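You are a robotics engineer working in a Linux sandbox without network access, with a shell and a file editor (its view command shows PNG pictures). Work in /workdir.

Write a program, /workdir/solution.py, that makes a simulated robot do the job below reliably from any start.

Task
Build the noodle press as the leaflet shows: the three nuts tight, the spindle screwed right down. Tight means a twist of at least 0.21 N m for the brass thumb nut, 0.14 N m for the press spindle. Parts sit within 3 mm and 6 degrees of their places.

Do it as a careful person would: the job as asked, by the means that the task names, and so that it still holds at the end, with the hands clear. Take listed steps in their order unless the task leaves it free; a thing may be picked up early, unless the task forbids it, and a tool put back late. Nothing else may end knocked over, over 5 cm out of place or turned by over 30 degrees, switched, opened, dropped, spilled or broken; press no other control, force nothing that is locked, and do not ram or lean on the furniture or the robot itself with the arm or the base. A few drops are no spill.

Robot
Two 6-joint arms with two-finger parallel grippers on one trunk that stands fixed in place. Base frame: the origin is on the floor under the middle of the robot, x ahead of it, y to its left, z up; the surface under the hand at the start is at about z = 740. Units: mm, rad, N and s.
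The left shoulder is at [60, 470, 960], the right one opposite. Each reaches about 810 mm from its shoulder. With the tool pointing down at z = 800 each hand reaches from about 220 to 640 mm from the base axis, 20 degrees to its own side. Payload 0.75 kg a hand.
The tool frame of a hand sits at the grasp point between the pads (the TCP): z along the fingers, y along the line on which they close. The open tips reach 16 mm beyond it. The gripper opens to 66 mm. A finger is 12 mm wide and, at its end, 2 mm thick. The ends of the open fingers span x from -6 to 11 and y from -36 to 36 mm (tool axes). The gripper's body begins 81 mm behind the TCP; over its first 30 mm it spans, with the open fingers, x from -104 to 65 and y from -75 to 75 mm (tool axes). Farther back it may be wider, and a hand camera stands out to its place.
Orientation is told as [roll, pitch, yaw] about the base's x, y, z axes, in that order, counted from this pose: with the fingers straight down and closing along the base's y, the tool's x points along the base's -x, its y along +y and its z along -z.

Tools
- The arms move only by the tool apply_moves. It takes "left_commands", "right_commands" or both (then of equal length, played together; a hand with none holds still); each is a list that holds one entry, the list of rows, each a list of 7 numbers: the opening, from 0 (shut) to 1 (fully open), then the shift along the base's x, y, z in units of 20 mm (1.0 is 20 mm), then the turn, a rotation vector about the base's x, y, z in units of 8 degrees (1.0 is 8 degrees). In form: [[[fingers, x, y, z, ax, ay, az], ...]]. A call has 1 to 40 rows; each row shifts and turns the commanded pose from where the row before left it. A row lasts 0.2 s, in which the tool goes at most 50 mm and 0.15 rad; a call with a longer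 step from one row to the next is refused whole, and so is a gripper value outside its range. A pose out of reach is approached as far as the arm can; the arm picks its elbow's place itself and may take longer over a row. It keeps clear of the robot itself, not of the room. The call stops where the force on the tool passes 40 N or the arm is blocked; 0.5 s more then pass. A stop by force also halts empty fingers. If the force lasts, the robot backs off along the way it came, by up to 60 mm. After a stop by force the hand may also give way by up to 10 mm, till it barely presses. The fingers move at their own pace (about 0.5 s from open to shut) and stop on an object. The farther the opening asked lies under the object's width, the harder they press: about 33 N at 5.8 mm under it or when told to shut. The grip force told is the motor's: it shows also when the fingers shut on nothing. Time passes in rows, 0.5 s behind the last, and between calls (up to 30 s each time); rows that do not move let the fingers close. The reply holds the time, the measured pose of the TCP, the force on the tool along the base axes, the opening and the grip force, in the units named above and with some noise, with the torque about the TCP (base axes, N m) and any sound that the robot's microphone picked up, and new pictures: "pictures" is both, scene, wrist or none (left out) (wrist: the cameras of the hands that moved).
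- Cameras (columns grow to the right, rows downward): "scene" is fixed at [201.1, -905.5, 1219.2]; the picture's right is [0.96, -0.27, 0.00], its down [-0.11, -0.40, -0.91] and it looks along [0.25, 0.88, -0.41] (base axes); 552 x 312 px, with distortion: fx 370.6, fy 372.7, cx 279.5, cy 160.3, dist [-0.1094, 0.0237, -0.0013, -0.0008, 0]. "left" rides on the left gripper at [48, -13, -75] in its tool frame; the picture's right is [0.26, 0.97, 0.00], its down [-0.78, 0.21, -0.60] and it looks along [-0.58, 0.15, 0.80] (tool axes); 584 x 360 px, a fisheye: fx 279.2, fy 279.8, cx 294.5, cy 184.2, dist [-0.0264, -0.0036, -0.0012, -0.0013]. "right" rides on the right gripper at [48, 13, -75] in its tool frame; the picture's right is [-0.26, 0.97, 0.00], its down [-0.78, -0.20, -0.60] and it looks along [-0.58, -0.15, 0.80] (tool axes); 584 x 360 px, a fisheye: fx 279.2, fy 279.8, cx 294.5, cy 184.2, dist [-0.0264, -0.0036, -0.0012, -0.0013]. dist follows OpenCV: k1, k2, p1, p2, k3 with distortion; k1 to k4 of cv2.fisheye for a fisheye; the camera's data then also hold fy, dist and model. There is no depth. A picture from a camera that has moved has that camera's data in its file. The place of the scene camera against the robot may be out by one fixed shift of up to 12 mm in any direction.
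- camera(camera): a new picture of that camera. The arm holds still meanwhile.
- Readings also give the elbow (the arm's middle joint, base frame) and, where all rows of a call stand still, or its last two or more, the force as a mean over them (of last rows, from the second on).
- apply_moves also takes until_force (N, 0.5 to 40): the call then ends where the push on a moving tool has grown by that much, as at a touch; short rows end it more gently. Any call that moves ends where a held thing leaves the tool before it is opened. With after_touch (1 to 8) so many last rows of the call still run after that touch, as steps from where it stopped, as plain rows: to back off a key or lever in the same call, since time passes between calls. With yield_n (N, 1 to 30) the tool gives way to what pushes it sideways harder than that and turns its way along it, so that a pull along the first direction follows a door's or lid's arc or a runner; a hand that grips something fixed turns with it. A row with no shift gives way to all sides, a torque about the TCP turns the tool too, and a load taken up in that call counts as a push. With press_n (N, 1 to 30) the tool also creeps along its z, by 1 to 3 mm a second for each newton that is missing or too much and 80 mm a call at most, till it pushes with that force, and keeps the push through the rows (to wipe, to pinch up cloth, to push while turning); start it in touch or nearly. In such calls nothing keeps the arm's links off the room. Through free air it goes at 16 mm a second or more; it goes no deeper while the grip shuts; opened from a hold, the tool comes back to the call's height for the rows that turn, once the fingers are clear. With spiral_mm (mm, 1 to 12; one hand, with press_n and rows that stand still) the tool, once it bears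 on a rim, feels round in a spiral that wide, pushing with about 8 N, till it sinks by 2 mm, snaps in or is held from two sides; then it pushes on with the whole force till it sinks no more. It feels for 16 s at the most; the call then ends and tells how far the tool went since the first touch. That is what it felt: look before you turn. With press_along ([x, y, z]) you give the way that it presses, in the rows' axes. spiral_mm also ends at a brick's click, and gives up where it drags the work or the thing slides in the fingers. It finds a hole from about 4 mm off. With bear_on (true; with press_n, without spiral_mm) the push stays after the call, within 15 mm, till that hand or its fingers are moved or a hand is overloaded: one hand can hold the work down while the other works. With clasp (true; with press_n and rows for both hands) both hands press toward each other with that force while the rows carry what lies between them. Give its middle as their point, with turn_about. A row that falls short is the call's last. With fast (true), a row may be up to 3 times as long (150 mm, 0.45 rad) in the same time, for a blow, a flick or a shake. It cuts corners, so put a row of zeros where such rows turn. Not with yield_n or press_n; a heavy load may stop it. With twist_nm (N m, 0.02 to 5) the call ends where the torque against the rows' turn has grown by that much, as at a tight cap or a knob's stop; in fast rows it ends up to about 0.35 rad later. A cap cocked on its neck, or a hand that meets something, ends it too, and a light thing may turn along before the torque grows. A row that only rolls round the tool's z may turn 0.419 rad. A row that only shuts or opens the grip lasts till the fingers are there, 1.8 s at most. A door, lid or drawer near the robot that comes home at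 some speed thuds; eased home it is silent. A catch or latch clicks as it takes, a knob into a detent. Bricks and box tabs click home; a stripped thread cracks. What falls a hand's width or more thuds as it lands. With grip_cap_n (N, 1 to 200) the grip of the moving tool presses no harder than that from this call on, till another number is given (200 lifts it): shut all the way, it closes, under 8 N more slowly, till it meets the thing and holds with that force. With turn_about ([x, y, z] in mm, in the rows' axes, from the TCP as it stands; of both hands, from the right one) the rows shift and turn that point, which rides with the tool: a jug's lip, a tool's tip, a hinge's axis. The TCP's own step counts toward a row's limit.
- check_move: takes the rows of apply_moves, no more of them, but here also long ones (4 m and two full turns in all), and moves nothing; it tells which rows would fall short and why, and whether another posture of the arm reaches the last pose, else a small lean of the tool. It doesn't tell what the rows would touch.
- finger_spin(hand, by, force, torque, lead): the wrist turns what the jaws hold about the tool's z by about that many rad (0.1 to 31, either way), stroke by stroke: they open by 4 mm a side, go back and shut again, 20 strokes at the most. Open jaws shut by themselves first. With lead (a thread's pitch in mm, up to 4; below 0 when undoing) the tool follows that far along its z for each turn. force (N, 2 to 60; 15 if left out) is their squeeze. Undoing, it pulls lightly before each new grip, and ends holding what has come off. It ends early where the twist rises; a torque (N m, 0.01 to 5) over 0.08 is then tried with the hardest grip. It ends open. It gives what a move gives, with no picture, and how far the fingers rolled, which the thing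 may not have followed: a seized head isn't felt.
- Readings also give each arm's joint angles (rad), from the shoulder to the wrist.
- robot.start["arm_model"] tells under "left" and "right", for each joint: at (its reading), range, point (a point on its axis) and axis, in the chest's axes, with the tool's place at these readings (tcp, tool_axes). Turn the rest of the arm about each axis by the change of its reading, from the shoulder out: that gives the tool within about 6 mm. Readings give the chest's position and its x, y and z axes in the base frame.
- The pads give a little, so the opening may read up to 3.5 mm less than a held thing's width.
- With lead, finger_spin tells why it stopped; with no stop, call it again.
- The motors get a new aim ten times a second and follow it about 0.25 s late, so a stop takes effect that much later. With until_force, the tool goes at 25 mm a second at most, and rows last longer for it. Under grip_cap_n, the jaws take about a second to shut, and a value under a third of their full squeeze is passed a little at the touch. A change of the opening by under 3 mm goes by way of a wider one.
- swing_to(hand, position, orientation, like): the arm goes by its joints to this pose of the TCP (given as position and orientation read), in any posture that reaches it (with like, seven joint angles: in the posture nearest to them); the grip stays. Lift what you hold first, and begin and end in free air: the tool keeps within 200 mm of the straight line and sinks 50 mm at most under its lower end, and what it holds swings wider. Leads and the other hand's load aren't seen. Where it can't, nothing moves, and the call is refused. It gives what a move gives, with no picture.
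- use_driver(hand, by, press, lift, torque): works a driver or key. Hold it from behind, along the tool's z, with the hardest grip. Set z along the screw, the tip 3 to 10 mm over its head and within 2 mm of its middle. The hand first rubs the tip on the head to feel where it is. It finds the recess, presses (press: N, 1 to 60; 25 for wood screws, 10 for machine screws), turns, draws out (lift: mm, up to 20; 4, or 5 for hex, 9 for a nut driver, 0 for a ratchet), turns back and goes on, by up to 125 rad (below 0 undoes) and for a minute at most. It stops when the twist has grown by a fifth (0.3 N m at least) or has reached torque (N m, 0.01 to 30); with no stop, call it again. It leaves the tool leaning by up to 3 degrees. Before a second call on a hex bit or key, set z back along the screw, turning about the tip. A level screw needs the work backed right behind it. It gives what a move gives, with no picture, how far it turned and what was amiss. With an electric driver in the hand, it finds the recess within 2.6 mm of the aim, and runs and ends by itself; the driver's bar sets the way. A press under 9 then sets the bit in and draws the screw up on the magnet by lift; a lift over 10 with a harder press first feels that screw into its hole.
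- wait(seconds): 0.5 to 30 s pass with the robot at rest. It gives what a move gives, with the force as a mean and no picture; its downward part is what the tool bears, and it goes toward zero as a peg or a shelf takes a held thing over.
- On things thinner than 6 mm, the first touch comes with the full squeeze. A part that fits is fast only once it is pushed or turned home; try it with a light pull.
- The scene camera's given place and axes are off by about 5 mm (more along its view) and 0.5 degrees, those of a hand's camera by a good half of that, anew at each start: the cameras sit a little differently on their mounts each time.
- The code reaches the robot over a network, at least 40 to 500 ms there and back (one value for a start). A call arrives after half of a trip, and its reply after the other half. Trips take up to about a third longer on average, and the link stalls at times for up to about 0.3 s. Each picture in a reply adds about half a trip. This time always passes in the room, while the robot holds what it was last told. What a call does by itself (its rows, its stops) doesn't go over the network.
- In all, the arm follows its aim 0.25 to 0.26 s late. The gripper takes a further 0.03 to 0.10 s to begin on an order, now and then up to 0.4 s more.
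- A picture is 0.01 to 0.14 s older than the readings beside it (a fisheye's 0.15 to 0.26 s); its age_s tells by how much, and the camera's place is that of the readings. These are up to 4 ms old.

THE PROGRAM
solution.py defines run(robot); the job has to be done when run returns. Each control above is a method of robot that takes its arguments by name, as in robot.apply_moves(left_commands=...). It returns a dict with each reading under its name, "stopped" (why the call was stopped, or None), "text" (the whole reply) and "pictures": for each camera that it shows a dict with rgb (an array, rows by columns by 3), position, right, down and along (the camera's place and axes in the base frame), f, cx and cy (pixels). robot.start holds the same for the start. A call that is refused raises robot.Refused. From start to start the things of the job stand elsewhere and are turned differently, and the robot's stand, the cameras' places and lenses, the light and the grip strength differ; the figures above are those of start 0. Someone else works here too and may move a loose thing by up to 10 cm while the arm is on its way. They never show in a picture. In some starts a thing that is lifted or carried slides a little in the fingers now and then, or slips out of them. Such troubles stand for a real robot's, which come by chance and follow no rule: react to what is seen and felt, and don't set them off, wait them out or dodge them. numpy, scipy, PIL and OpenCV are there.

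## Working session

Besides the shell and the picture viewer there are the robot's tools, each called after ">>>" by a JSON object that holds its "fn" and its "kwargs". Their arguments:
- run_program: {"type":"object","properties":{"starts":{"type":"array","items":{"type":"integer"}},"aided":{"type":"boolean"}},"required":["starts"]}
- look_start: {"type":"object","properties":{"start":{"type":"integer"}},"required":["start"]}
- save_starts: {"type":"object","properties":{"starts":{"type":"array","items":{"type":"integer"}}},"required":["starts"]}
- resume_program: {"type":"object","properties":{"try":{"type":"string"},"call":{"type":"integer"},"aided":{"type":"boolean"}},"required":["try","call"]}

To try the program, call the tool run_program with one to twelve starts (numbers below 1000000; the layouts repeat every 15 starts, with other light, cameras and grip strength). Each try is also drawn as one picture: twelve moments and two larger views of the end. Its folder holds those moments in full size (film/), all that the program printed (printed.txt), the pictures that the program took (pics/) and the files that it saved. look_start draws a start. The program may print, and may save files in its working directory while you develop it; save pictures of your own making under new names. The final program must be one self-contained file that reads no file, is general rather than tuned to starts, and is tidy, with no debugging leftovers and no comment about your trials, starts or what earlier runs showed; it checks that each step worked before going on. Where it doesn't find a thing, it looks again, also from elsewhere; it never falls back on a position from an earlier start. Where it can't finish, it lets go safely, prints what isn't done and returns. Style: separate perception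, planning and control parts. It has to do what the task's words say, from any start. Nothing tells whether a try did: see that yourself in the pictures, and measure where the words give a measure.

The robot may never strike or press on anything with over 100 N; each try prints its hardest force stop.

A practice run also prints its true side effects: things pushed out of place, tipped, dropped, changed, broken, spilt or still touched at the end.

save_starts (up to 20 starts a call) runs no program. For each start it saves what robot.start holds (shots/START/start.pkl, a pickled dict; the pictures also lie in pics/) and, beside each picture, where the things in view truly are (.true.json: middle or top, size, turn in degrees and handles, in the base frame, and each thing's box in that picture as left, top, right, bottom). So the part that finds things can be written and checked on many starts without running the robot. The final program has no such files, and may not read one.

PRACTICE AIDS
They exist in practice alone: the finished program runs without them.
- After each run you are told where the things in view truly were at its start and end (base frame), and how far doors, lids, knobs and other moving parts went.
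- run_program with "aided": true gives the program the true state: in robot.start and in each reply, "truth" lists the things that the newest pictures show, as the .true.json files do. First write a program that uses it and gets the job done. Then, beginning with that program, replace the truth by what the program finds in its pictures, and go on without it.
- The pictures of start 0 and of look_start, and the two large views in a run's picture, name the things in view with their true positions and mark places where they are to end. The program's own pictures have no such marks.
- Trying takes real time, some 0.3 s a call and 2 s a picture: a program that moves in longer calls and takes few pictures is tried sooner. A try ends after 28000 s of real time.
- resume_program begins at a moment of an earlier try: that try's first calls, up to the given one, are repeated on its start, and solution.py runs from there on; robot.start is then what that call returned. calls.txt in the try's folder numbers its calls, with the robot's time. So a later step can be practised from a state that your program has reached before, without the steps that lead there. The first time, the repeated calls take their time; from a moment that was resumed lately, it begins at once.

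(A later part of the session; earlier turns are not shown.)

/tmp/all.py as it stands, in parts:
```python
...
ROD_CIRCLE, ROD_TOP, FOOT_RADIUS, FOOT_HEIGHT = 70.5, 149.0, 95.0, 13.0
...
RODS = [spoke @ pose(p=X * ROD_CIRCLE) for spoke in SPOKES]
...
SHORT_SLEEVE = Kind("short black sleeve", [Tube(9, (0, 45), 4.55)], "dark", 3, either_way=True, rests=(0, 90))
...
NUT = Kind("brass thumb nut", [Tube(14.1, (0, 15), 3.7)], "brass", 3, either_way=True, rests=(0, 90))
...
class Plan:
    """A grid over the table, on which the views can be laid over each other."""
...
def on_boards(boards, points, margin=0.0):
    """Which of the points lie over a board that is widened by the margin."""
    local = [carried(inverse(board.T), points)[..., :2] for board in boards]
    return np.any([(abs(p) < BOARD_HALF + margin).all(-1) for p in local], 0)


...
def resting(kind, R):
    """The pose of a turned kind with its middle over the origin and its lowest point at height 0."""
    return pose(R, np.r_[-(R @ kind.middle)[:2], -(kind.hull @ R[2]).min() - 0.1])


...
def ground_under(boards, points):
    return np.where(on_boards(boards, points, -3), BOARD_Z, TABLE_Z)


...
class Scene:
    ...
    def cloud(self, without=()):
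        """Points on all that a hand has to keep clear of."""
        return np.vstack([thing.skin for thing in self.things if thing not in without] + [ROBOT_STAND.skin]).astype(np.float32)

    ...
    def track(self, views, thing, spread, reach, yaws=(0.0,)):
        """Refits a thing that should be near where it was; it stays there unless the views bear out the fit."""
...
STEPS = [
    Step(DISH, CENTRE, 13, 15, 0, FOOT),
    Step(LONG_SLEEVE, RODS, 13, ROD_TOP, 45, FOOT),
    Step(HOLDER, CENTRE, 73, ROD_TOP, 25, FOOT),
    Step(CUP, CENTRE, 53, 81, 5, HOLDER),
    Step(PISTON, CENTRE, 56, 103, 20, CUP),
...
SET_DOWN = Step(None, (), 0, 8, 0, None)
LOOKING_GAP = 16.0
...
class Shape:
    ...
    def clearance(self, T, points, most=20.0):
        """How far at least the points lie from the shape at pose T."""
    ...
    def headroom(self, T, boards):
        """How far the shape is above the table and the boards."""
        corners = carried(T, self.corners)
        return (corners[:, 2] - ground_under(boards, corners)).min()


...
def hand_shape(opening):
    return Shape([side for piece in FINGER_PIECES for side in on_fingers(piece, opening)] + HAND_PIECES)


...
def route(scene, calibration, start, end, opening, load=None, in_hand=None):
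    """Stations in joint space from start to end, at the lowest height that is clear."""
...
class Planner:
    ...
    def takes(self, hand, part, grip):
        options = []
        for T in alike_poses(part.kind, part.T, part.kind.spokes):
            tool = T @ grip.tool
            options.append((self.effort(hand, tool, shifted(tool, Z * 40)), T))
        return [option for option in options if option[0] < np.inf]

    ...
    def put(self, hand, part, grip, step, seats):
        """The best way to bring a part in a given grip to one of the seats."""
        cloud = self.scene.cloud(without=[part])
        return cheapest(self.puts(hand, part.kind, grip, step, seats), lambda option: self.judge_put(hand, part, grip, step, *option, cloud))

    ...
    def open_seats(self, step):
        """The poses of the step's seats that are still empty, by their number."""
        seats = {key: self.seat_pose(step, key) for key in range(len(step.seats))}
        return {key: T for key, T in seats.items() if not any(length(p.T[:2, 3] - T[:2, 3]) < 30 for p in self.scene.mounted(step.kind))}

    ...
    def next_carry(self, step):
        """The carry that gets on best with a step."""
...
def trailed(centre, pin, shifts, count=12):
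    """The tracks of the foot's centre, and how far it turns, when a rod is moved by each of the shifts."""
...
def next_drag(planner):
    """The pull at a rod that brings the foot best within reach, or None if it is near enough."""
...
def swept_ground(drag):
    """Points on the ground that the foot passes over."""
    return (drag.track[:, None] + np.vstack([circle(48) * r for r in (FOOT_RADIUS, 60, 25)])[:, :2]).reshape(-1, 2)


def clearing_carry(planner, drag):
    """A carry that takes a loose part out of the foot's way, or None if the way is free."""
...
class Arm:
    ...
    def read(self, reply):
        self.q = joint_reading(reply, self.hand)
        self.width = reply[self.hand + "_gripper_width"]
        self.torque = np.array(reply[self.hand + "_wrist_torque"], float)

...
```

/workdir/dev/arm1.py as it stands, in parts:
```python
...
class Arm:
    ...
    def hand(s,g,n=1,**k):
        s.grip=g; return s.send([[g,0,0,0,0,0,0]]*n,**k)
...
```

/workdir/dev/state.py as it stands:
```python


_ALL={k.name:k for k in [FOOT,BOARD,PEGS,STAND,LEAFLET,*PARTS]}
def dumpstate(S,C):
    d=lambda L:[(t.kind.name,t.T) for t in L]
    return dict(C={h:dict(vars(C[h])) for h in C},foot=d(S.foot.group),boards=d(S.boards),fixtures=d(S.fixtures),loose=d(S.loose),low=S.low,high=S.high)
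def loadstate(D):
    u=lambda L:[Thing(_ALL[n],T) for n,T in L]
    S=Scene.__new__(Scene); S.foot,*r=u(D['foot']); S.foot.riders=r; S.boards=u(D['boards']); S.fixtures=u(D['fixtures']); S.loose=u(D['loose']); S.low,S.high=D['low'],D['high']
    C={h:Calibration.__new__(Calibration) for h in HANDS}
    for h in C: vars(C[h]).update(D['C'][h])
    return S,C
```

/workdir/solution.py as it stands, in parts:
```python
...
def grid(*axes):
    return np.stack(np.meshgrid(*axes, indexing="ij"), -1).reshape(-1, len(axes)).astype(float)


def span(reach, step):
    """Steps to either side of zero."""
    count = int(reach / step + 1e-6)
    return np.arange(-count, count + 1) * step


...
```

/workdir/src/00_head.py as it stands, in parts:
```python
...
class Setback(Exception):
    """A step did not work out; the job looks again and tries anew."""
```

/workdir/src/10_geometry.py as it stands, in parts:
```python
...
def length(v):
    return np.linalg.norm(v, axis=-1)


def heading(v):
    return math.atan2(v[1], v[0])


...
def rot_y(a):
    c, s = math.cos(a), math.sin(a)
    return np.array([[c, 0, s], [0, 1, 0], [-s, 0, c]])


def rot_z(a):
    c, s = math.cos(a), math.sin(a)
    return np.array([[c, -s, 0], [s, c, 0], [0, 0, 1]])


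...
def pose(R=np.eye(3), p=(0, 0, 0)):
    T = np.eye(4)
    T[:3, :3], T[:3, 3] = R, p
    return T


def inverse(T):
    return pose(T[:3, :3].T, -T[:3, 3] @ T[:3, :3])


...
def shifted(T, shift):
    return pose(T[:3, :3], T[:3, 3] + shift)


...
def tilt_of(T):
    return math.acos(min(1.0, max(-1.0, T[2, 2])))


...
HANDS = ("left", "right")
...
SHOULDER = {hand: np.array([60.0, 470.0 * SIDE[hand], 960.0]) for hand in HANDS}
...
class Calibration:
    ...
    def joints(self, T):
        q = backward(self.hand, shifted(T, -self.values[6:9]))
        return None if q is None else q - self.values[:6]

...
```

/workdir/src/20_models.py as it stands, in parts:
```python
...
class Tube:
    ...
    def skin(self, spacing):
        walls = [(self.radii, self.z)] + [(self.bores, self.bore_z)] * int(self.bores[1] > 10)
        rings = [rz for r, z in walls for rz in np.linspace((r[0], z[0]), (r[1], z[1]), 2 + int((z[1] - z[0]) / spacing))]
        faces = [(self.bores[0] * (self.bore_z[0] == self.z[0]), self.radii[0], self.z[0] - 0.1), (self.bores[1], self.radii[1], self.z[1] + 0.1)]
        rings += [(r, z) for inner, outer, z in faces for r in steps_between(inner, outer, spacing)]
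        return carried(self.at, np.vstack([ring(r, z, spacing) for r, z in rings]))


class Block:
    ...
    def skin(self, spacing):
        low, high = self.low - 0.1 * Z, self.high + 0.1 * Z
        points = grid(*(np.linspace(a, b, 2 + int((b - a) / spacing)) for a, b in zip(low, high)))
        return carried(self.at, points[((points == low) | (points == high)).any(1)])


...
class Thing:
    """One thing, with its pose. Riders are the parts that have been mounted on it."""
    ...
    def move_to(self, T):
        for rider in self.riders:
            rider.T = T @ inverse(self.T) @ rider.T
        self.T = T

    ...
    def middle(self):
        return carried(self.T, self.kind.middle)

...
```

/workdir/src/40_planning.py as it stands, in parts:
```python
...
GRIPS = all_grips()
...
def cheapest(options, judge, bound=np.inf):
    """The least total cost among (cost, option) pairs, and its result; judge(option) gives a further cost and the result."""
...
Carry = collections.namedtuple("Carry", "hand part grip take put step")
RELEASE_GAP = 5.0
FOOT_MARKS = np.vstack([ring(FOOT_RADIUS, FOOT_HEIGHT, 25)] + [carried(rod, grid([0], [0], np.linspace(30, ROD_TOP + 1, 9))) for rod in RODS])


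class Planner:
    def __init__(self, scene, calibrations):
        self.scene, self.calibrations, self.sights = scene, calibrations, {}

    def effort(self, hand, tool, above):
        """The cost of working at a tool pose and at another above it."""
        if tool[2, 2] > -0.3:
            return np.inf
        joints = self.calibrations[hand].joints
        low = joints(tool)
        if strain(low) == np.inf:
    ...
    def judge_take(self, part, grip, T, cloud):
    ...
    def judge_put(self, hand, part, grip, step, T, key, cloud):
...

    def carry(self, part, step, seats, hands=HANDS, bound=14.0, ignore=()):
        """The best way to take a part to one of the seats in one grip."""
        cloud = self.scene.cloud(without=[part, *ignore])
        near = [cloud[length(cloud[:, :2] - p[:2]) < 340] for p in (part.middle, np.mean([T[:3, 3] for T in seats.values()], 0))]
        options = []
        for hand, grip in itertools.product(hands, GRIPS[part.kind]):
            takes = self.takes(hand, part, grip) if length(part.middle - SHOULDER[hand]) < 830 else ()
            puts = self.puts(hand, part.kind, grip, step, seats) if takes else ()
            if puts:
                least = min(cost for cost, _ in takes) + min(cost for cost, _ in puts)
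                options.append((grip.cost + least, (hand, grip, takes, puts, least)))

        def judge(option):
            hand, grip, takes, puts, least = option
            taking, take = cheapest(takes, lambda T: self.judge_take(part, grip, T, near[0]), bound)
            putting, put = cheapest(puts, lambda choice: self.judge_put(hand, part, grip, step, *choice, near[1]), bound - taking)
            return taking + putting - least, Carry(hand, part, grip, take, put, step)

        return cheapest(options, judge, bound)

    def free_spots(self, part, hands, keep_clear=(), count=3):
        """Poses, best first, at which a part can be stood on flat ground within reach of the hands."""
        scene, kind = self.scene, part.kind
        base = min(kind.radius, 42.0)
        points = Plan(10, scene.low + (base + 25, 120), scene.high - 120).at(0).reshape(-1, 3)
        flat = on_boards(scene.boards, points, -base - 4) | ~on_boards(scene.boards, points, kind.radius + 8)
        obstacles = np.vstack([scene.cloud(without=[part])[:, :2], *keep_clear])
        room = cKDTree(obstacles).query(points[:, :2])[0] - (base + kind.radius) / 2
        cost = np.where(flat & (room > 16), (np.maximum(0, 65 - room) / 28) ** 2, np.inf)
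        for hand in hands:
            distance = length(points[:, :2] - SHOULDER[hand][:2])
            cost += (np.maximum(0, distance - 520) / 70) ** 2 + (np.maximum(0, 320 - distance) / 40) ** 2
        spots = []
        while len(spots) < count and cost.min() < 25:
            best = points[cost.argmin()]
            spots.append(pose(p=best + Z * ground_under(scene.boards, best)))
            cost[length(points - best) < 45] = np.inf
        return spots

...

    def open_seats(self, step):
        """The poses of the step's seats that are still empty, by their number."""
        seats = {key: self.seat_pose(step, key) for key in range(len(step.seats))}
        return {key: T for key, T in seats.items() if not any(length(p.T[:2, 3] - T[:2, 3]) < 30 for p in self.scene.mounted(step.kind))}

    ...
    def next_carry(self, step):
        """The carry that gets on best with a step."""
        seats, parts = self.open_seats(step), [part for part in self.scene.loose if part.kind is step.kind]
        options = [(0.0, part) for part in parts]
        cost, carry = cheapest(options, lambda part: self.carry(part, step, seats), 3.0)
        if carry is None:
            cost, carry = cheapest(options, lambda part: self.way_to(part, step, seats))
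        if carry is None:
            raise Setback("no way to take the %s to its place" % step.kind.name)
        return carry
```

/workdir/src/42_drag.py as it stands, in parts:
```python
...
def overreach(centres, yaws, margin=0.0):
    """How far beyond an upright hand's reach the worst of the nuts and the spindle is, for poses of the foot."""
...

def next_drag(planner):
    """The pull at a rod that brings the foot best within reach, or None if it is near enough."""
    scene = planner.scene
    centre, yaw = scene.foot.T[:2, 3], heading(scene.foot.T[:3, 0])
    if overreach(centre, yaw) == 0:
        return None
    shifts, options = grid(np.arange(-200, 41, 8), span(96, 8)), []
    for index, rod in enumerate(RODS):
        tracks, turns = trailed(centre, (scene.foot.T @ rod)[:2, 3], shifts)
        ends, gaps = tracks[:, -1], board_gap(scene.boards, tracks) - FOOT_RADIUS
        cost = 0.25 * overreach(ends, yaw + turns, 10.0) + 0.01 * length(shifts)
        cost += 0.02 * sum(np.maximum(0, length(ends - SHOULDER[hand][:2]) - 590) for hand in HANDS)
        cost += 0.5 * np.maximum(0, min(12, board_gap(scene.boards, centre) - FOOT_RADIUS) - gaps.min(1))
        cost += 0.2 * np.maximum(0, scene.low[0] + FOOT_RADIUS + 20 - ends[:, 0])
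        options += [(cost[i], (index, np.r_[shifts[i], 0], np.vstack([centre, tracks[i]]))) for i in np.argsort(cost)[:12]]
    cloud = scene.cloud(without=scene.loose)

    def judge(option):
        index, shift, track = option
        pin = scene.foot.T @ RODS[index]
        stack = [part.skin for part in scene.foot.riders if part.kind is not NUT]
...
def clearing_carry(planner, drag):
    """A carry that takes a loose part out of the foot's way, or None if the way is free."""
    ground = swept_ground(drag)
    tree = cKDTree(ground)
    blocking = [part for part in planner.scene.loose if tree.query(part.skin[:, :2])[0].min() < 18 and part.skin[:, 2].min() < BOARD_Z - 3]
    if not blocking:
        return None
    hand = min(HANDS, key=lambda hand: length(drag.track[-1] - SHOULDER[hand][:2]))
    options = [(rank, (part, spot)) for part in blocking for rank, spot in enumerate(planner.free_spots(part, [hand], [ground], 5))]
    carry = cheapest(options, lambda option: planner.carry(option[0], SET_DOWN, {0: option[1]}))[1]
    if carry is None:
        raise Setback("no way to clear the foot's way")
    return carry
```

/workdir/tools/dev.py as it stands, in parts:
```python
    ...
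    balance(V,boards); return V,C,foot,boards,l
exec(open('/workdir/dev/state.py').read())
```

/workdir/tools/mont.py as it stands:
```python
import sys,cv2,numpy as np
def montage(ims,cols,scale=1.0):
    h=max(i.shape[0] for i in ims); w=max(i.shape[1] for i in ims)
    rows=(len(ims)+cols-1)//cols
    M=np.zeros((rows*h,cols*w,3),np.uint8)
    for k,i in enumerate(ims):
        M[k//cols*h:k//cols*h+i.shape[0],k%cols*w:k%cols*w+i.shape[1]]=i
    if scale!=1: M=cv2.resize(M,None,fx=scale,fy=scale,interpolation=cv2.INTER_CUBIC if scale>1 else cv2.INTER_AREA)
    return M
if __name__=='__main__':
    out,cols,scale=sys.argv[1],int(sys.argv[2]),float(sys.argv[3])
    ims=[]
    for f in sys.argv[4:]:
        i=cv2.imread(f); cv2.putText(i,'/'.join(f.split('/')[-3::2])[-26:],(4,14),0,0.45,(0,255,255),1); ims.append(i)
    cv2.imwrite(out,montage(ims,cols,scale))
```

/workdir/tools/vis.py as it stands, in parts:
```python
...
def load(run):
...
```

```bash
cd /workdir; export OPENBLAS_NUM_THREADS=1; cat > tools/plansim.py <<'E'
exec(open('/workdir/tools/dev.py').read())
ab=lambda k:k.name.split()[-1][:3] if 'sleeve' not in k.name else k.name[0].upper()
lean=lambda T:round(np.degrees(np.arccos(-T[2,2])))
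def show(P,c,t0,cost=None):
    tk=c.take.T@c.grip.tool; tp=c.put.T@c.grip.tool
    cal=P.calibrations[c.hand]
    route(P.scene,cal,cal.joints(shifted(tk,Z*40)),cal.joints(shifted(tp,Z*(LOOKING_GAP+(c.step.entry if c.step is SET_DOWN else ROD_TOP)-c.step.rest))),c.grip.width,c.part,inverse(c.grip.tool))
    return ' %s:%s%d>%d%s%s'%(ab(c.part.kind),c.hand[0],lean(tk),lean(tp),'d%d'%c.put.drop if c.put.drop else '','@%d,%d'%tuple(c.put.T[:2,3]) if c.step is SET_DOWN else '')+('[%ds]'%(time.time()-t0) if time.time()-t0>12 else '')
for n in map(int,sys.argv[1:]):
    S,C=loadstate(pickle.load(open('/tmp/s_%d.pk'%(30+n),'rb'))); P=Planner(S,C); o='%d:'%n; T0=time.time()
    try:
        for _ in range(12):
            t0=time.time(); d=next_drag(P)
            if not d: break
            c=clearing_carry(P,d)
            if c: o+=show(P,c,t0); c.part.T=c.put.T; continue
            pin=(S.foot.T@RODS[d.rod])[:2,3]; tr,tu=trailed(S.foot.T[:2,3],pin,d.shift[None,:2])
            S.foot.move_to(pose(rot_z(tu[0])@S.foot.T[:3,:3],(*tr[0,-1],740))); o+=' DRAG%s%d(%d,%d)->(%d,%d)'%(d.hand[0],lean(d.tool),*d.shift[:2],*tr[0,-1])
        for step in STEPS:
            for _ in range(10):
                if not P.open_seats(step): break
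                t0=time.time(); c=P.next_carry(step); o+=show(P,c,t0); c.part.T=c.put.T
                if c.step is step: S.loose.remove(c.part); S.foot.riders.append(c.part)
    except Setback as e: o+=' !!! '+str(e)
    print(o,'(%d s)'%(time.time()-T0),flush=True)
E
(timeout 560 python tools/plansim.py 0 2 4 6 8 10 12 14 > /tmp/o0 2>&1 &  timeout 560 python tools/plansim.py 1 3 5 7 9 11 13 > /tmp/o1 2>&1; wait); cat /tmp/o0 /tmp/o1
```

```text
Traceback (most recent call last):
  File "/workdir/tools/plansim.py", line 22, in <module>
    t0=time.time(); c=P.next_carry(step); o+=show(P,c,t0); c.part.T=c.put.T
                      ~~~~~~~~~~~~^^^^^^
  File "/tmp/all.py", line 1448, in next_carry
    cost, carry = cheapest(options, lambda part: self.carry(part, step, seats), 3.0)
                  ~~~~~~~~^^^^^^^^^^^^^^^^^^^^^^^^^^^^^^^^^^^^^^^^^^^^^^^^^^^^^^^^^^
  File "/tmp/all.py", line 1245, in cheapest
    further, result = judge(option)
                      ~~~~~^^^^^^^^
  File "/tmp/all.py", line 1448, in <lambda>
    cost, carry = cheapest(options, lambda part: self.carry(part, step, seats), 3.0)
                                                 ~~~~~~~~~~^^^^^^^^^^^^^^^^^^^
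  File "/tmp/all.py", line 1398, in carry
    return cheapest(options, judge, bound)
  File "/tmp/all.py", line 1245, in cheapest
    further, result = judge(option)
                      ~~~~~^^^^^^^^
  File "/tmp/all.py", line 1395, in judge
    putting, put = cheapest(puts, lambda choice: self.judge_put(hand, part, grip, step, *choice, near[1]), bound - taking)
                   ~~~~~~~~^^^^^^^^^^^^^^^^^^^^^^^^^^^^^^^^^^^^^^^^^^^^^^^^^^^^^^^^^^^^^^^^^^^^^^^^^^^^^^^^^^^^^^^^^^^^^^^
  File "/tmp/all.py", line 1245, in cheapest
    further, result = judge(option)
                      ~~~~~^^^^^^^^
  File "/tmp/all.py", line 1395, in <lambda>
    putting, put = cheapest(puts, lambda choice: self.judge_put(hand, part, grip, step, *choice, near[1]), bound - taking)
                                                 ~~~~~~~~~~~~~~^^^^^^^^^^^^^^^^^^^^^^^^^^^^^^^^^^^^^^^^^^
  File "/tmp/all.py", line 1366, in judge_put
    cost = self.blindness(hand, part, shifted(T, Z * (step.entry + LOOKING_GAP - step.rest)), grip)
  File "/tmp/all.py", line 1328, in blindness
    return 12 * max(0.0, 0.6 - np.average(view.unhidden(marks, [Thing(part.kind, T)]), weights=weights)) ** 2
                                          ~~~~~~~~~~~~~^^^^^^^^^^^^^^^^^^^^^^^^^^^^^^
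  File "/tmp/all.py", line 522, in unhidden
    seen = self.shows(self.project(points))
  File "/tmp/all.py", line 500, in shows
    return sampled(self.clear, pixels) == 255
                   ^^^^^^^^^^
  File "/tmp/all.py", line 490, in clear
    rows, columns = self.rgb.shape[:2]
    ^^^^^^^^^^^^^
ValueError: not enough values to unpack (expected 2, got 1)
Traceback (most recent call last):
  File "/workdir/tools/plansim.py", line 22, in <module>
    t0=time.time(); c=P.next_carry(step); o+=show(P,c,t0); c.part.T=c.put.T
                      ~~~~~~~~~~~~^^^^^^
  File "/tmp/all.py", line 1448, in next_carry
    cost, carry = cheapest(options, lambda part: self.carry(part, step, seats), 3.0)
                  ~~~~~~~~^^^^^^^^^^^^^^^^^^^^^^^^^^^^^^^^^^^^^^^^^^^^^^^^^^^^^^^^^^
  File "/tmp/all.py", line 1245, in cheapest
    further, result = judge(option)
                      ~~~~~^^^^^^^^
  File "/tmp/all.py", line 1448, in <lambda>
    cost, carry = cheapest(options, lambda part: self.carry(part, step, seats), 3.0)
                                                 ~~~~~~~~~~^^^^^^^^^^^^^^^^^^^
  File "/tmp/all.py", line 1398, in carry
    return cheapest(options, judge, bound)
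  File "/tmp/all.py", line 1245, in cheapest
    further, result = judge(option)
                      ~~~~~^^^^^^^^
  File "/tmp/all.py", line 1395, in judge
    putting, put = cheapest(puts, lambda choice: self.judge_put(hand, part, grip, step, *choice, near[1]), bound - taking)
                   ~~~~~~~~^^^^^^^^^^^^^^^^^^^^^^^^^^^^^^^^^^^^^^^^^^^^^^^^^^^^^^^^^^^^^^^^^^^^^^^^^^^^^^^^^^^^^^^^^^^^^^^
  File "/tmp/all.py", line 1245, in cheapest
    further, result = judge(option)
                      ~~~~~^^^^^^^^
  File "/tmp/all.py", line 1395, in <lambda>
    putting, put = cheapest(puts, lambda choice: self.judge_put(hand, part, grip, step, *choice, near[1]), bound - taking)
                                                 ~~~~~~~~~~~~~~^^^^^^^^^^^^^^^^^^^^^^^^^^^^^^^^^^^^^^^^^^
  File "/tmp/all.py", line 1366, in judge_put
    cost = self.blindness(hand, part, shifted(T, Z * (step.entry + LOOKING_GAP - step.rest)), grip)
  File "/tmp/all.py", line 1328, in blindness
    return 12 * max(0.0, 0.6 - np.average(view.unhidden(marks, [Thing(part.kind, T)]), weights=weights)) ** 2
                                          ~~~~~~~~~~~~~^^^^^^^^^^^^^^^^^^^^^^^^^^^^^^
  File "/tmp/all.py", line 522, in unhidden
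    seen = self.shows(self.project(points))
  File "/tmp/all.py", line 500, in shows
    return sampled(self.clear, pixels) == 255
                   ^^^^^^^^^^
  File "/tmp/all.py", line 490, in clear
    rows, columns = self.rgb.shape[:2]
    ^^^^^^^^^^^^^
ValueError: not enough values to unpack (expected 2, got 1)
```

```bash
cd /workdir; export OPENBLAS_NUM_THREADS=1; python - <<'E'
s=open('dev/state.py').read()
s=s.replace("    for h in C: vars(C[h]).update(D['C'][h])\n","    for h in C:\n        vars(C[h]).update(D['C'][h]); p=C[h].picture\n        if np.ndim(p['rgb'])<3: C[h].picture={**p,'rgb':cv2.imdecode(p['rgb'],1)}\n")
open('dev/state.py','w').write(s)
E
(timeout 560 python tools/plansim.py 0 2 4 6 8 10 12 14 > /tmp/o0 2>&1 &  timeout 560 python tools/plansim.py 1 3 5 7 9 11 13 > /tmp/o1 2>&1; wait); tail -n 12 /tmp/o0 /tmp/o1 | cut -c1-900
```

```text
==> /tmp/o0 <==
2: DRAGr0(-56,48)->(389,-32) dis:r25>25 L:l12>12d15 L:l24>24d10 L:l36>36 hol:l0>0 cup:r12>12d5 pis:l24>24d5 S:l0>0 S:l12>12 S:l36>36 bri:r12>12 nut:l0>0 nut:l12>12 nut:l36>36 spi:r12>12 (17 s)
4: pis:r0>0@438,-246 DRAGr0(-120,16)->(376,-21) dis:r16>27 L:l12>12d15 L:l12>12d15 L:l40>48d45 hol:l12>12 cup:r12>12d5 pis:r12>12d10 S:l0>0 S:l12>12 S:l24>24 bri:r12>12 nut:l0>0 nut:l12>12 nut:l34>48 spi:r12>12 (15 s)
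/workdir/tools/plansim.py:3: RuntimeWarning: invalid value encountered in arccos
  lean=lambda T:round(np.degrees(np.arccos(-T[2,2])))
Traceback (most recent call last):
  File "/workdir/tools/plansim.py", line 18, in <module>
    S.foot.move_to(pose(rot_z(tu[0])@S.foot.T[:3,:3],(*tr[0,-1],740))); o+=' DRAG%s%d(%d,%d)->(%d,%d)'%(d.hand[0],lean(d.tool),*d.shift[:2],*tr[0,-1])
                                                                                                                  ~~~~^^^^^^^^
  File "/workdir/tools/plansim.py", line 3, in <lambda>
    lean=lambda T:round(np.degrees(np.arccos(-T[2,2])))
                  ~~~~~^^^^^^^^^^^^^^^^^^^^^^^^^^^^^^^^
ValueError: cannot convert float NaN to integer

==> /tmp/o1 <==
1: S:r0>0@386,-502 S:r12>12@456,-282 DRAGr12(-120,8)->(376,-23) dis:r27>27 L:l12>12d15 L:l12>12d15 L:l48>48d45 hol:l7>0 cup:r12>12d5 pis:l12>12d10 S:r0>0 S:l0>0 S:r0>0 bri:r12>12 nut:l0>0 nut:l12>12 nut:l24>24 spi:r12>12 (21 s)
3: DRAGl12(-136,-8)->(372,22) dis:r25>25 L:l12>12d15 L:l12>12d15 L:l24>24d10 hol:l0>0 cup:r24>24d5 pis:l12>12d10 S:l0>0 S:l0>0 S:l36>36 bri:r12>12 nut:l0>0 nut:l12>12 nut:l24>24 spi:r12>12 (15 s)
5: dis:r25>25 L:r12>12d15 L:l24>24@333,-54 L:r12>12d15 L:l30>60@303,-14 L:r12>12d15 hol:l0>0@566,155 hol:l48>48 cup:r12>12d5 pis:r0>0d5 S:r0>0 S:l0>0@303,-14 S:r0>0 S:l36>36@353,-24 S:r0>0 bri:r12>12 nut:r36>36 nut:r36>36 !!! no way to take the brass thumb nut to its place (43 s)
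7: !!! no way to clear the foot's way (1 s)
9: pis:r0>0@361,-602 DRAGr12(-136,-32)->(363,-88) dis:r25>25 L:r24>24d10 L:l12>12d15 L:l48>48d45 hol:l24>24d15 cup:r12>12d5 pis:r0>0d5 S:l12>12 S:l24>24 S:l43>48d5 bri:r12>12 nut:l12>12 nut:l24>24 nut:r36>36 spi:r0>0 (22 s)
11: DRAGr24(-80,16)->(390,-94) dis:r25>25 L:l12>12d15 L:l48>48 L:l48>48d45 hol:l24>24d15 cup:r12>12d5 pis:r12>12d10 S:l12>12 S:r36>36 S:l48>48 bri:r24>24 nut:l12>12 nut:l36>36 nut:l36>36 spi:r0>0 (17 s)
13: pis:r0>0@437,-377 S:r0>0@512,-597 L:r0>0@562,-527 DRAGr12(-152,-40)->(367,-91) dis:r11>25 L:r12>12d15 L:l24>24d10 L:l0>0@312,52 L:r12>12d15 hol:l36>36d20 cup:r12>12d5 pis:r0>0d10 S:r0>0 S:l24>24 S:l48>48d5 bri:r4>12 nut:l12>12 nut:l24>24 nut:l48>48 spi:r0>0 (28 s)
```

```bash
cd /workdir; export OPENBLAS_NUM_THREADS=1; python - <<'E'
s=open('src/40_planning.py').read()
a=s.index("    def free_spots("); b=s.index("    def open_seats(")
s=s[:a]+'''    def free_spots(self, part, hands, keep_clear=(), count=4, lying=False):
        """Poses, best first, at which a part can be set on flat ground within reach of the hands."""
        scene, kind = self.scene, part.kind
        radius = kind.reach if lying else kind.radius
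        base = min(radius, 42.0)
        points = Plan(10, scene.low + (base + 25, 120), scene.high - 120).at(0).reshape(-1, 3)
        flat = on_boards(scene.boards, points, -base - 4) | ~on_boards(scene.boards, points, radius + 8)
        obstacles = np.vstack([scene.cloud(without=[part])[:, :2], *keep_clear])
        room = cKDTree(obstacles).query(points[:, :2])[0] - (base + radius) / 2
        cost = np.where(flat & (room > 16), (np.maximum(0, 65 - room) / 28) ** 2, np.inf) + length(points - scene.foot.middle * [1, 1, 0]) / 400
        for hand in hands:
            distance = length(points[:, :2] - SHOULDER[hand][:2])
            cost += (np.maximum(0, distance - 520) / 70) ** 2 + (np.maximum(0, 330 - distance) / 40) ** 2
        spots = []
        while len(spots) < count and cost.min() < 25:
            best = points[cost.argmin()]
            T = resting(kind, rot_z(heading(best - SHOULDER[hands[0]])) @ rot_y(-math.radians(kind.rests[-1]))) if lying else np.eye(4)
            spots.append(shifted(T, best + Z * ground_under(scene.boards, best)))
            cost[length(points - best) < 45] = np.inf
        return spots

    def move_aside(self, parts, hands, keep_clear=()):
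        """A carry that takes one of the parts to free ground; one that lies may stay lying."""
        options = [(rank / 2 + 4 * lying, (part, spot)) for part in parts for lying in {False, tilt_of(part.T) > 0.7}
                   for rank, spot in enumerate(self.free_spots(part, hands, keep_clear, 4, lying))]
        return cheapest(options, lambda option: self.carry(option[0], SET_DOWN, {0: option[1]}))[1]

    def way_to(self, part, step, seats):
        """The cost of getting a part to a seat, and the first carry: straight there, or to a spot for a new grip."""
        best = self.carry(part, step, seats)
        surcharge = 3.0 + 6.0 * (part.kind is SPINDLE)
        if best[0] > surcharge + 2:
            for spot in self.free_spots(part, [nearest_hand(part.middle), nearest_hand(self.scene.foot.middle)]):
                first, carry = self.carry(part, SET_DOWN, {0: spot}, bound=min(DEAREST, best[0] - surcharge))
                if carry:
                    moved = Thing(part.kind, carry.put.T)
                    second = self.carry(moved, step, seats, bound=min(DEAREST, best[0] - surcharge - first), ignore=[part])[0]
                    best = min(best, (first + second + surcharge, carry), key=lambda pair: pair[0])
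        return best

'''+s[b:]
s=s.replace("hands=HANDS, bound=14.0, ignore","bound=DEAREST, ignore").replace("itertools.product(hands, GRIPS","itertools.product(HANDS, GRIPS")
s=s.replace("RELEASE_GAP = 5.0\n","RELEASE_GAP, DEAREST = 5.0, 16.0\n")
s=s.replace('''

class Planner:''','''

def nearest_hand(point):
    return min(HANDS, key=lambda hand: length(point[:2] - SHOULDER[hand][:2]))


class Planner:''')
s=s.replace('''        if carry is None:
            raise Setback("no way to take''','''        for part in parts:
            around = sorted(self.scene.loose, key=lambda other: length(other.middle - part.middle))
            for other in around[:4]:
                carry = carry or self.move_aside([other], [nearest_hand(other.middle)], [part.skin[:, :2]])
        if carry is None:
            raise Setback("no way to take''')
open('src/40_planning.py','w').write(s)
s=open('src/42_drag.py').read()
a=s.index("    hand = min(HANDS, key=lambda hand: length(drag"); b=s.index("    if carry is None:\n        raise Setback(\"no way to clear")
s=s[:a]+"    carry = planner.move_aside(blocking, [nearest_hand(drag.track[-1])], [ground])\n"+s[b:]
open('src/42_drag.py','w').write(s)
s=open('tools/plansim.py').read()
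s=s.replace("np.arccos(-T[2,2])","np.arccos(min(1,-T[2,2]))")
s=s.replace("'@%d,%d'%tuple(c.put.T[:2,3]) if c.step is SET_DOWN else '')","'@%d,%d'%tuple(c.put.T[:2,3])+'~'*(c.put.T[2,2]<.5) if c.step is SET_DOWN else '')+'(%.0f)'%cc(P,c)")
s=s.replace("def show(","""def cc(P,c):
    cl=P.scene.cloud([c.part]); tk=c.take.T@c.grip.tool; tp=c.put.T@c.grip.tool
    return c.grip.cost+P.judge_take(c.part,c.grip,c.take.T,cl)[0]+P.judge_put(c.hand,c.part,c.grip,c.step,c.put.T,0,cl)[0]+P.effort(c.hand,tk,tk)+P.effort(c.hand,tp,tp)
def show(""")
open('tools/plansim.py','w').write(s)
E
(timeout 560 python tools/plansim.py 0 6 8 10 12 14 > /tmp/o0 2>&1 &  timeout 560 python tools/plansim.py 5 7 13 > /tmp/o1 2>&1; wait); tail -n 12 /tmp/o0 /tmp/o1 | cut -c1-900
```

```text
==> /tmp/o0 <==
Traceback (most recent call last):
  File "/workdir/tools/plansim.py", line 25, in <module>
    t0=time.time(); c=P.next_carry(step); o+=show(P,c,t0); c.part.T=c.put.T
                                             ~~~~^^^^^^^^
  File "/workdir/tools/plansim.py", line 11, in show
    return ' %s:%s%d>%d%s%s'%(ab(c.part.kind),c.hand[0],lean(tk),lean(tp),'d%d'%c.put.drop if c.put.drop else '','@%d,%d'%tuple(c.put.T[:2,3])+'~'*(c.put.T[2,2]<.5) if c.step is SET_DOWN else '')+'(%.0f)'%cc(P,c)+('[%ds]'%(time.time()-t0) if time.time()-t0>12 else '')
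                                                                                                                                               ~~~^^~~~~~~~~~~~~~~~~
TypeError: can't multiply sequence by non-int of type 'numpy.bool'

==> /tmp/o1 <==
Traceback (most recent call last):
  File "/workdir/tools/plansim.py", line 25, in <module>
    t0=time.time(); c=P.next_carry(step); o+=show(P,c,t0); c.part.T=c.put.T
                                             ~~~~^^^^^^^^
  File "/workdir/tools/plansim.py", line 11, in show
    return ' %s:%s%d>%d%s%s'%(ab(c.part.kind),c.hand[0],lean(tk),lean(tp),'d%d'%c.put.drop if c.put.drop else '','@%d,%d'%tuple(c.put.T[:2,3])+'~'*(c.put.T[2,2]<.5) if c.step is SET_DOWN else '')+'(%.0f)'%cc(P,c)+('[%ds]'%(time.time()-t0) if time.time()-t0>12 else '')
                                                                                                                                               ~~~^^~~~~~~~~~~~~~~~~
TypeError: can't multiply sequence by non-int of type 'numpy.bool'
```

```bash
cd /workdir; export OPENBLAS_NUM_THREADS=1; sed -i "s/'~'\*(c.put.T\[2,2\]<.5)/'~'*int(c.put.T[2,2]<.5)/" tools/plansim.py
(timeout 560 python tools/plansim.py 0 6 8 10 12 14 > /tmp/o0 2>&1 &  timeout 560 python tools/plansim.py 5 7 13 > /tmp/o1 2>&1; wait); tail -n 7 /tmp/o0 /tmp/o1 | cut -c1-900
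```

```text
==> /tmp/o0 <==
0: DRAGl0(-136,-32)->(377,26) dis:r25>25(2) L:l12>12d15(1) L:l12>12d15(1) L:l31>60@449,498(4) L:l24>24d10(1) hol:l0>0(1) cup:r12>24d5(2) pis:l7>12d10(0) S:l0>0(0) S:l0>0(0) S:l24>24(1) bri:r24>24(1) nut:l0>0(0) nut:l0>0(0) nut:l24>24(1) spi:r24>24(0) (19 s)
6: S:r0>0@371,-215(0) DRAGr0(-96,40)->(353,-40) dis:r25>25(2) L:l12>12d15(1) L:l12>12d15(1) L:l36>36(3) hol:l0>0(1) cup:r12>12d5(1) pis:r12>12d10(1) S:r0>0(0) S:l12>12(0) S:l12>12(0) bri:r12>12(1) nut:l0>0(0) nut:l12>12(0) nut:l24>24(1) spi:r0>0(0) (17 s)
8: DRAGr0(-48,40)->(388,-35) dis:r25>25(2) L:l12>12d15(1) L:r24>24d10(1) L:l24>24d10(1) hol:l0>0(1) cup:r24>24d5(2) pis:l11>24d5(1) S:l12>12(0) S:l43>48(2) S:l38>0@288,89~(1) S:l33>60d25(7) bri:r12>12(1) nut:l0>0(0) nut:l12>12(0) nut:l36>36(2) spi:r12>12(0) (22 s)
10: S:r0>0@472,-252(0) DRAGr12(-120,8)->(378,-25) dis:r27>27(2) L:l12>12d15(1) L:l12>12d15(1) L:l36>36(3) hol:l0>0(1) cup:r12>12d5(2) pis:l12>12d10(1) S:r0>0(0) S:l0>0(0) S:l24>24(2) bri:r12>12(1) nut:l0>0(0) nut:l12>12(0) nut:l24>24(1) spi:r23>23(2) (21 s)
12: L:r0>0@400,-253(0) L:r0>0@430,-403(0) S:r30>60@260,-213(2) DRAGr0(-200,72)->(357,-85) dis:r27>27(2) L:r12>12d15(1) L:r12>12d15(1) L:l24>24d10(1) hol:l24>24d15(3) cup:r12>12d5(1) pis:l24>24d5(1) S:r0>0(0) S:l24>24(0) S:l48>48d5(3) bri:r12>12(1) nut:l12>12(0) nut:l12>12(0) nut:l36>36(3) spi:r0>0(0) (26 s)
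14: L:r0>0@536,-358(0) S:r0>0@606,-328(0) DRAGr0(-136,24)->(358,-83) dis:r27>27(2) L:r12>12d15(1) L:l24>24d10(1) L:l24>24d10(1) hol:l24>24d15(2) cup:r12>12d5(1) pis:r12>12d10(0) S:r0>0(0) S:l24>24(0) S:l48>48d5(3) bri:r12>12(1) nut:l12>12(0) nut:l12>12(0) nut:l36>36(3) spi:r0>0(0) (20 s)

==> /tmp/o1 <==
5: dis:r25>25(2) L:r12>12d15(1) L:l24>24@323,-94(0)[16s] L:r12>12d15(1) L:l30>60@303,-24(2) L:r12>12d15(1) hol:l0>0@566,155(0) hol:l48>48(5) cup:r12>12d5(2) pis:r0>0d5(0) S:r0>0(0) S:l0>0@303,-24(0) S:r0>0(0) S:l36>36@403,-24(1) S:r0>0(0) bri:r12>12(1) nut:r36>36(2) nut:r36>36(2) spi:r0>0@396,-384(0) spi:r0>0@396,-384(0) spi:r0>0@396,-384(0) spi:r0>0@396,-384(0) spi:r0>0@396,-384(0) spi:r0>0@396,-384(0) spi:r0>0@396,-384(0) spi:r0>0@396,-384(0) spi:r0>0(0) (91 s)
7: !!! no way to clear the foot's way (1 s)
13: pis:r0>0@467,-347(0) S:r0>0@562,-357(0) L:r0>0@372,-377(0) DRAGr12(-152,-40)->(367,-91) dis:r11>25(2) L:r12>12d15(1) L:l24>24d10(1) L:l0>0@312,52(0) L:r12>12d15(1) hol:l36>36d20(4) cup:r12>12d5(1) pis:r0>0d10(0) S:r0>0(0) S:l24>24(0) S:l48>48d5(3) bri:r4>12(1) nut:l12>12(0) nut:l24>24(1) nut:l48>48(4) spi:r0>0(0) (23 s)
```

```bash
cd /workdir; export OPENBLAS_NUM_THREADS=1; cat > /tmp/t2.py <<'E'
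exec(open('/workdir/tools/dev.py').read())
S,C=loadstate(pickle.load(open('/tmp/s_37.pk','rb'))); P=Planner(S,C)
d=next_drag(P); print(d.shift,d.track[-1],S.low)
g=swept_ground(d); tree=cKDTree(g)
for p in S.loose:
    if tree.query(p.skin[:,:2])[0].min()<25: print(p.kind.name,p.middle,p.T[:3,2],tree.query(p.skin[:,:2])[0].min(),p.skin[:,2].min()); part=p if p.kind is SHORT_SLEEVE and tilt_of(p.T)>1 else locals().get('part')
print(part.middle,part.T[:3,2],[b.middle for b in S.boards])
cl=S.cloud([part]); res=[]
for h in HANDS:
    for gr in GRIPS[part.kind]:
        for c,T in P.takes(h,part,gr):
            tool=T@gr.tool; sh=hand_shape(30)
            res.append((round(sh.headroom(tool,S.boards),1),round(sh.clearance(tool,cl),1),h,round(np.degrees(np.arccos(min(1,-tool[2,2])))),round(c,1),P.judge_take(part,gr,T,cl)[0]))
for r in sorted(res)[::-1][:10]: print(r)
print([s[:3,3] for s in P.free_spots(part,['right'],[g],4,True)])
S,C=loadstate(pickle.load(open('/tmp/s_35.pk','rb'))); P=Planner(S,C)
for p in S.loose:
    if p.kind is NUT:
        print(p.middle,[s[:3,3] for s in P.free_spots(p,['left','right'])])
E
python /tmp/t2.py
```

```text
[-96. -24.   0.] [399.41 -68.71] [ 287.   -674.56]
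short black sleeve [417.39  48.21 748.76] [-0.04  1.    0.01] 0.23040932121417074 739.5887270207897
[417.39  48.21 748.76] [-0.04  1.    0.01] [array([503.76, 213.64, 745.03]), array([ 499.76, -322.77,  745.03])]
(np.float64(7.1), 5.1, 'left', 15, np.float64(0.2), 1.7167605646702213)
(np.float64(6.9), -9.8, 'left', 30, np.float64(0.4), inf)
(np.float64(6.8), -15.9, 'right', 30, np.float64(0.4), inf)
(np.float64(6.7), -11.9, 'right', 42, np.float64(0.8), inf)
(np.float64(5.5), 12.3, 'left', 0, np.float64(0.0), 0.06777768979780376)
(np.float64(5.4), 8.9, 'left', 0, np.float64(0.1), 0.28684417650103566)
(np.float64(5.4), 0.1, 'left', 0, np.float64(0.0), inf)
(np.float64(5.2), 8.9, 'left', 0, np.float64(0.1), 0.35387365404556476)
(np.float64(3.7), -10.3, 'left', 42, np.float64(0.9), inf)
(np.float64(3.7), -11.9, 'right', 42, np.float64(0.8), inf)
[array([ 384.07, -220.85,  758.73]), array([ 458.69, -496.03,  748.73]), array([ 518.66, -506.34,  748.73]), array([ 408.67, -496.25,  748.73])]
[525.09   6.94 757.5 ] [array([308.1 , -24.07, 750.  ]), array([348.1 ,   5.93, 750.  ]), array([348.1 , -54.07, 750.  ]), array([ 278.1 , -104.07,  740.  ])]
[454.6   63.06 757.52] [array([308.1 , -24.07, 750.  ]), array([348.1 ,   5.93, 750.  ]), array([348.1 , -54.07, 750.  ]), array([ 278.1 , -104.07,  740.  ])]
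[ 605.38 -124.71  747.49] [array([308.1 , -24.07, 750.  ]), array([348.1 ,   5.93, 750.  ]), array([348.1 , -54.07, 750.  ]), array([ 278.1 , -104.07,  740.  ])]
```

```bash
cd /workdir; export OPENBLAS_NUM_THREADS=1; python - <<'E'
s=open('src/40_planning.py').read()
a=s.index("    def move_aside("); b=s.index("    def way_to(")
s=s[:a]+'''    def move_aside(self, parts, keep_clear):
        """A carry that takes one of the parts to free ground; one that lies may stay lying."""
        user = nearest_hand(self.scene.foot.middle)
        options = [(rank / 2 + 4 * lying + (hand != user), (part, spot))
                   for part in parts for lying in {False, tilt_of(part.T) > 0.7} for hand in HANDS
                   for rank, spot in enumerate(self.free_spots(part, [hand], [keep_clear], 3, lying))]
        return cheapest(options, lambda option: self.carry(option[0], SET_DOWN, {0: option[1]}))[1]

'''+s[b:]
s=s.replace('''            around = sorted(self.scene.loose, key=lambda other: length(other.middle - part.middle))
            for other in around[:4]:
                carry = carry or self.move_aside([other], [nearest_hand(other.middle)], [part.skin[:, :2]])
''','''            around = [other for other in self.scene.loose if other is not part and length(other.middle - part.middle) < 110]
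            ground = part.middle[:2] + grid(span(90, 15), span(90, 15))
            carry = carry or self.move_aside([part], ground) or self.move_aside([p for p in around if p.kind is not SPINDLE], ground)
''')
open('src/40_planning.py','w').write(s)
s=open('src/42_drag.py').read()
s=s.replace("planner.move_aside(blocking, [nearest_hand(drag.track[-1])], [ground])","planner.move_aside(blocking, ground)")
s=s.replace('''def next_drag(planner):
    """The pull at a rod that brings the foot best within reach, or None if it is near enough."""''','''def next_drag(planner, farthest=np.inf):
    """The pull at a rod that brings the foot best within reach; None if it is, and no farther than that from either arm."""''')
s=s.replace("    if overreach(centre, yaw) == 0:","    if overreach(centre, yaw) == 0 and all(length(centre - SHOULDER[hand][:2]) < farthest for hand in HANDS):")
open('src/42_drag.py','w').write(s)
s=open('tools/plansim.py').read()
s=s.replace("d=next_drag(P)","d=next_drag(P,np.inf if 'DRAG' in o else 720)")
open('tools/plansim.py','w').write(s)
E
(timeout 560 python tools/plansim.py 5 > /tmp/o0 2>&1 &  timeout 560 python tools/plansim.py 7 > /tmp/o1 2>&1; wait); tail -n 7 /tmp/o0 /tmp/o1 | cut -c1-900; cat runs/01[012]*/solution.py | grep -n "twist_nm" | head
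```

```text
==> /tmp/o0 <==
5: DRAGr0(-8,8)->(448,-179) dis:r25>25(2) L:r12>12d15(1) L:l24>24@343,-54(0)[21s] L:r12>12d15(1) L:l30>60@303,-24(2) L:r12>12d15(1) hol:l0>0@566,155(0) hol:l48>48(5) cup:r12>12d5(2) pis:r0>0d5(0) S:r0>0(0) S:l0>0@303,-24(0) S:r0>0(0) S:l36>36@403,-24(1) S:r0>0(0) bri:r12>12(1) nut:l36>36(2) nut:r36>36(2) !!! no way to take the brass thumb nut to its place (59 s)

==> /tmp/o1 <==
7: S:l0>0@508,402~(1) DRAGr24(-96,-24)->(399,-68) dis:r25>25(2) L:l12>12d15(1) L:r24>24d10(1) L:l36>36(1) hol:l12>12(2) cup:r12>12d5(2) pis:l23>36d5(1) S:l12>12(0) S:l36>36(1) S:l30>60(4) bri:r12>12(1) nut:l12>12(0) nut:l36>36(2) !!! no way to take the brass thumb nut to its place (14 s)
748:        roll(2.6,twist_nm=0.3); truth(x,'left','nut',g)
750:            l.hand(0.56); roll(-5.2); l.hand(0); roll(5.2,-1,twist_nm=0.3); truth(x,'left','nut',g)
940:        roll(2.6,twist_nm=0.3); truth(x,'left','nut',g)
942:            l.hand(0.56); roll(-5.2); l.hand(0); roll(5.2,-1,twist_nm=0.3); truth(x,'left','nut',g)
1132:        roll(2.6,twist_nm=0.3); truth(x,'left','nut',g)
1134:            l.hand(0.56); roll(-5.2); l.hand(0); roll(5.2,-1,twist_nm=0.3); truth(x,'left','nut',g)
1324:        roll(2.6,twist_nm=0.3); truth(x,'left','nut',g)
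1326:            l.hand(0.56); roll(-5.2); l.hand(0); roll(5.2,-1,twist_nm=0.3); truth(x,'left','nut',g)
1513:    roll(l,2.8,twist_nm=0.3); l.show('roll'); truth(x,'left','nut',g)
1515:        l.hand(0.56); l.by([0,0,-1]); roll(l,-5.6); l.show('back'); l.hand(0); roll(l,5.6,twist_nm=0.3); l.show('roll'); s=x.last['stopped']; truth(x,'left','nut',g)
```

```bash
cd /workdir; export OPENBLAS_NUM_THREADS=1; python - <<'E'
s=open('src/42_drag.py').read()
s=s.replace("        cost += 0.02 * sum(np.maximum(0, length(ends - SHOULDER[hand][:2]) - 590) for hand in HANDS)\n","        cost += sum((np.maximum(0, length(ends - SHOULDER[hand][:2]) - 560) / 80) ** 2 for hand in HANDS)\n")
open('src/42_drag.py','w').write(s)
E
cat > /tmp/t2.py <<'E'
exec(open('/workdir/tools/dev.py').read())
S,C=loadstate(pickle.load(open('/tmp/s_37.pk','rb'))); P=Planner(S,C)
part=max([p for p in S.loose if p.kind is NUT],key=lambda p:p.middle[0])
S.loose=[part]; S.foot.move_to(shifted(S.foot.T,(-98,-11,0)))
print(part.middle,part.T[:3,2],[b.middle for b in S.boards],S.fixtures[0].T[:3,3])
cl=S.cloud([part]); res=[]
for h in HANDS:
    for gr in GRIPS[part.kind]:
        for c,T in P.takes(h,part,gr):
            tool=T@gr.tool; sh=hand_shape(40)
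            res.append((round(sh.headroom(tool,S.boards),1),round(sh.clearance(tool,cl),1),h,round(np.degrees(np.arccos(min(1,-tool[2,2])))),round(c,1),P.judge_take(part,gr,T,cl)[0]))
for r in sorted(res)[::-1][:8]: print(r)
print([s[:3,3] for s in P.free_spots(part,['right','left'])])
E
python /tmp/t2.py; python tools/plansim.py 5
```

```text
[637.61  93.18 757.52] [0. 0. 1.] [array([503.76, 213.64, 745.03]), array([ 499.76, -322.77,  745.03])] [743.12 -88.53 740.09]
[array([326.1 ,  45.44, 740.  ]), array([356.1 ,  95.44, 750.  ]), array([406.1 ,  95.44, 750.  ]), array([456.1 ,  95.44, 750.  ])]
5: S:r0>0@573,-314(0) L:r0>0@303,-24(0) DRAGr0(-120,56)->(355,-179) dis:r25>25(2) L:r12>12d15(1) L:l48>48(3) L:l30>60@353,5(2) L:r0>0d20(1) S:l0>0@303,-14(0) !!! no way to take the red cup holder to its place (18 s)
```

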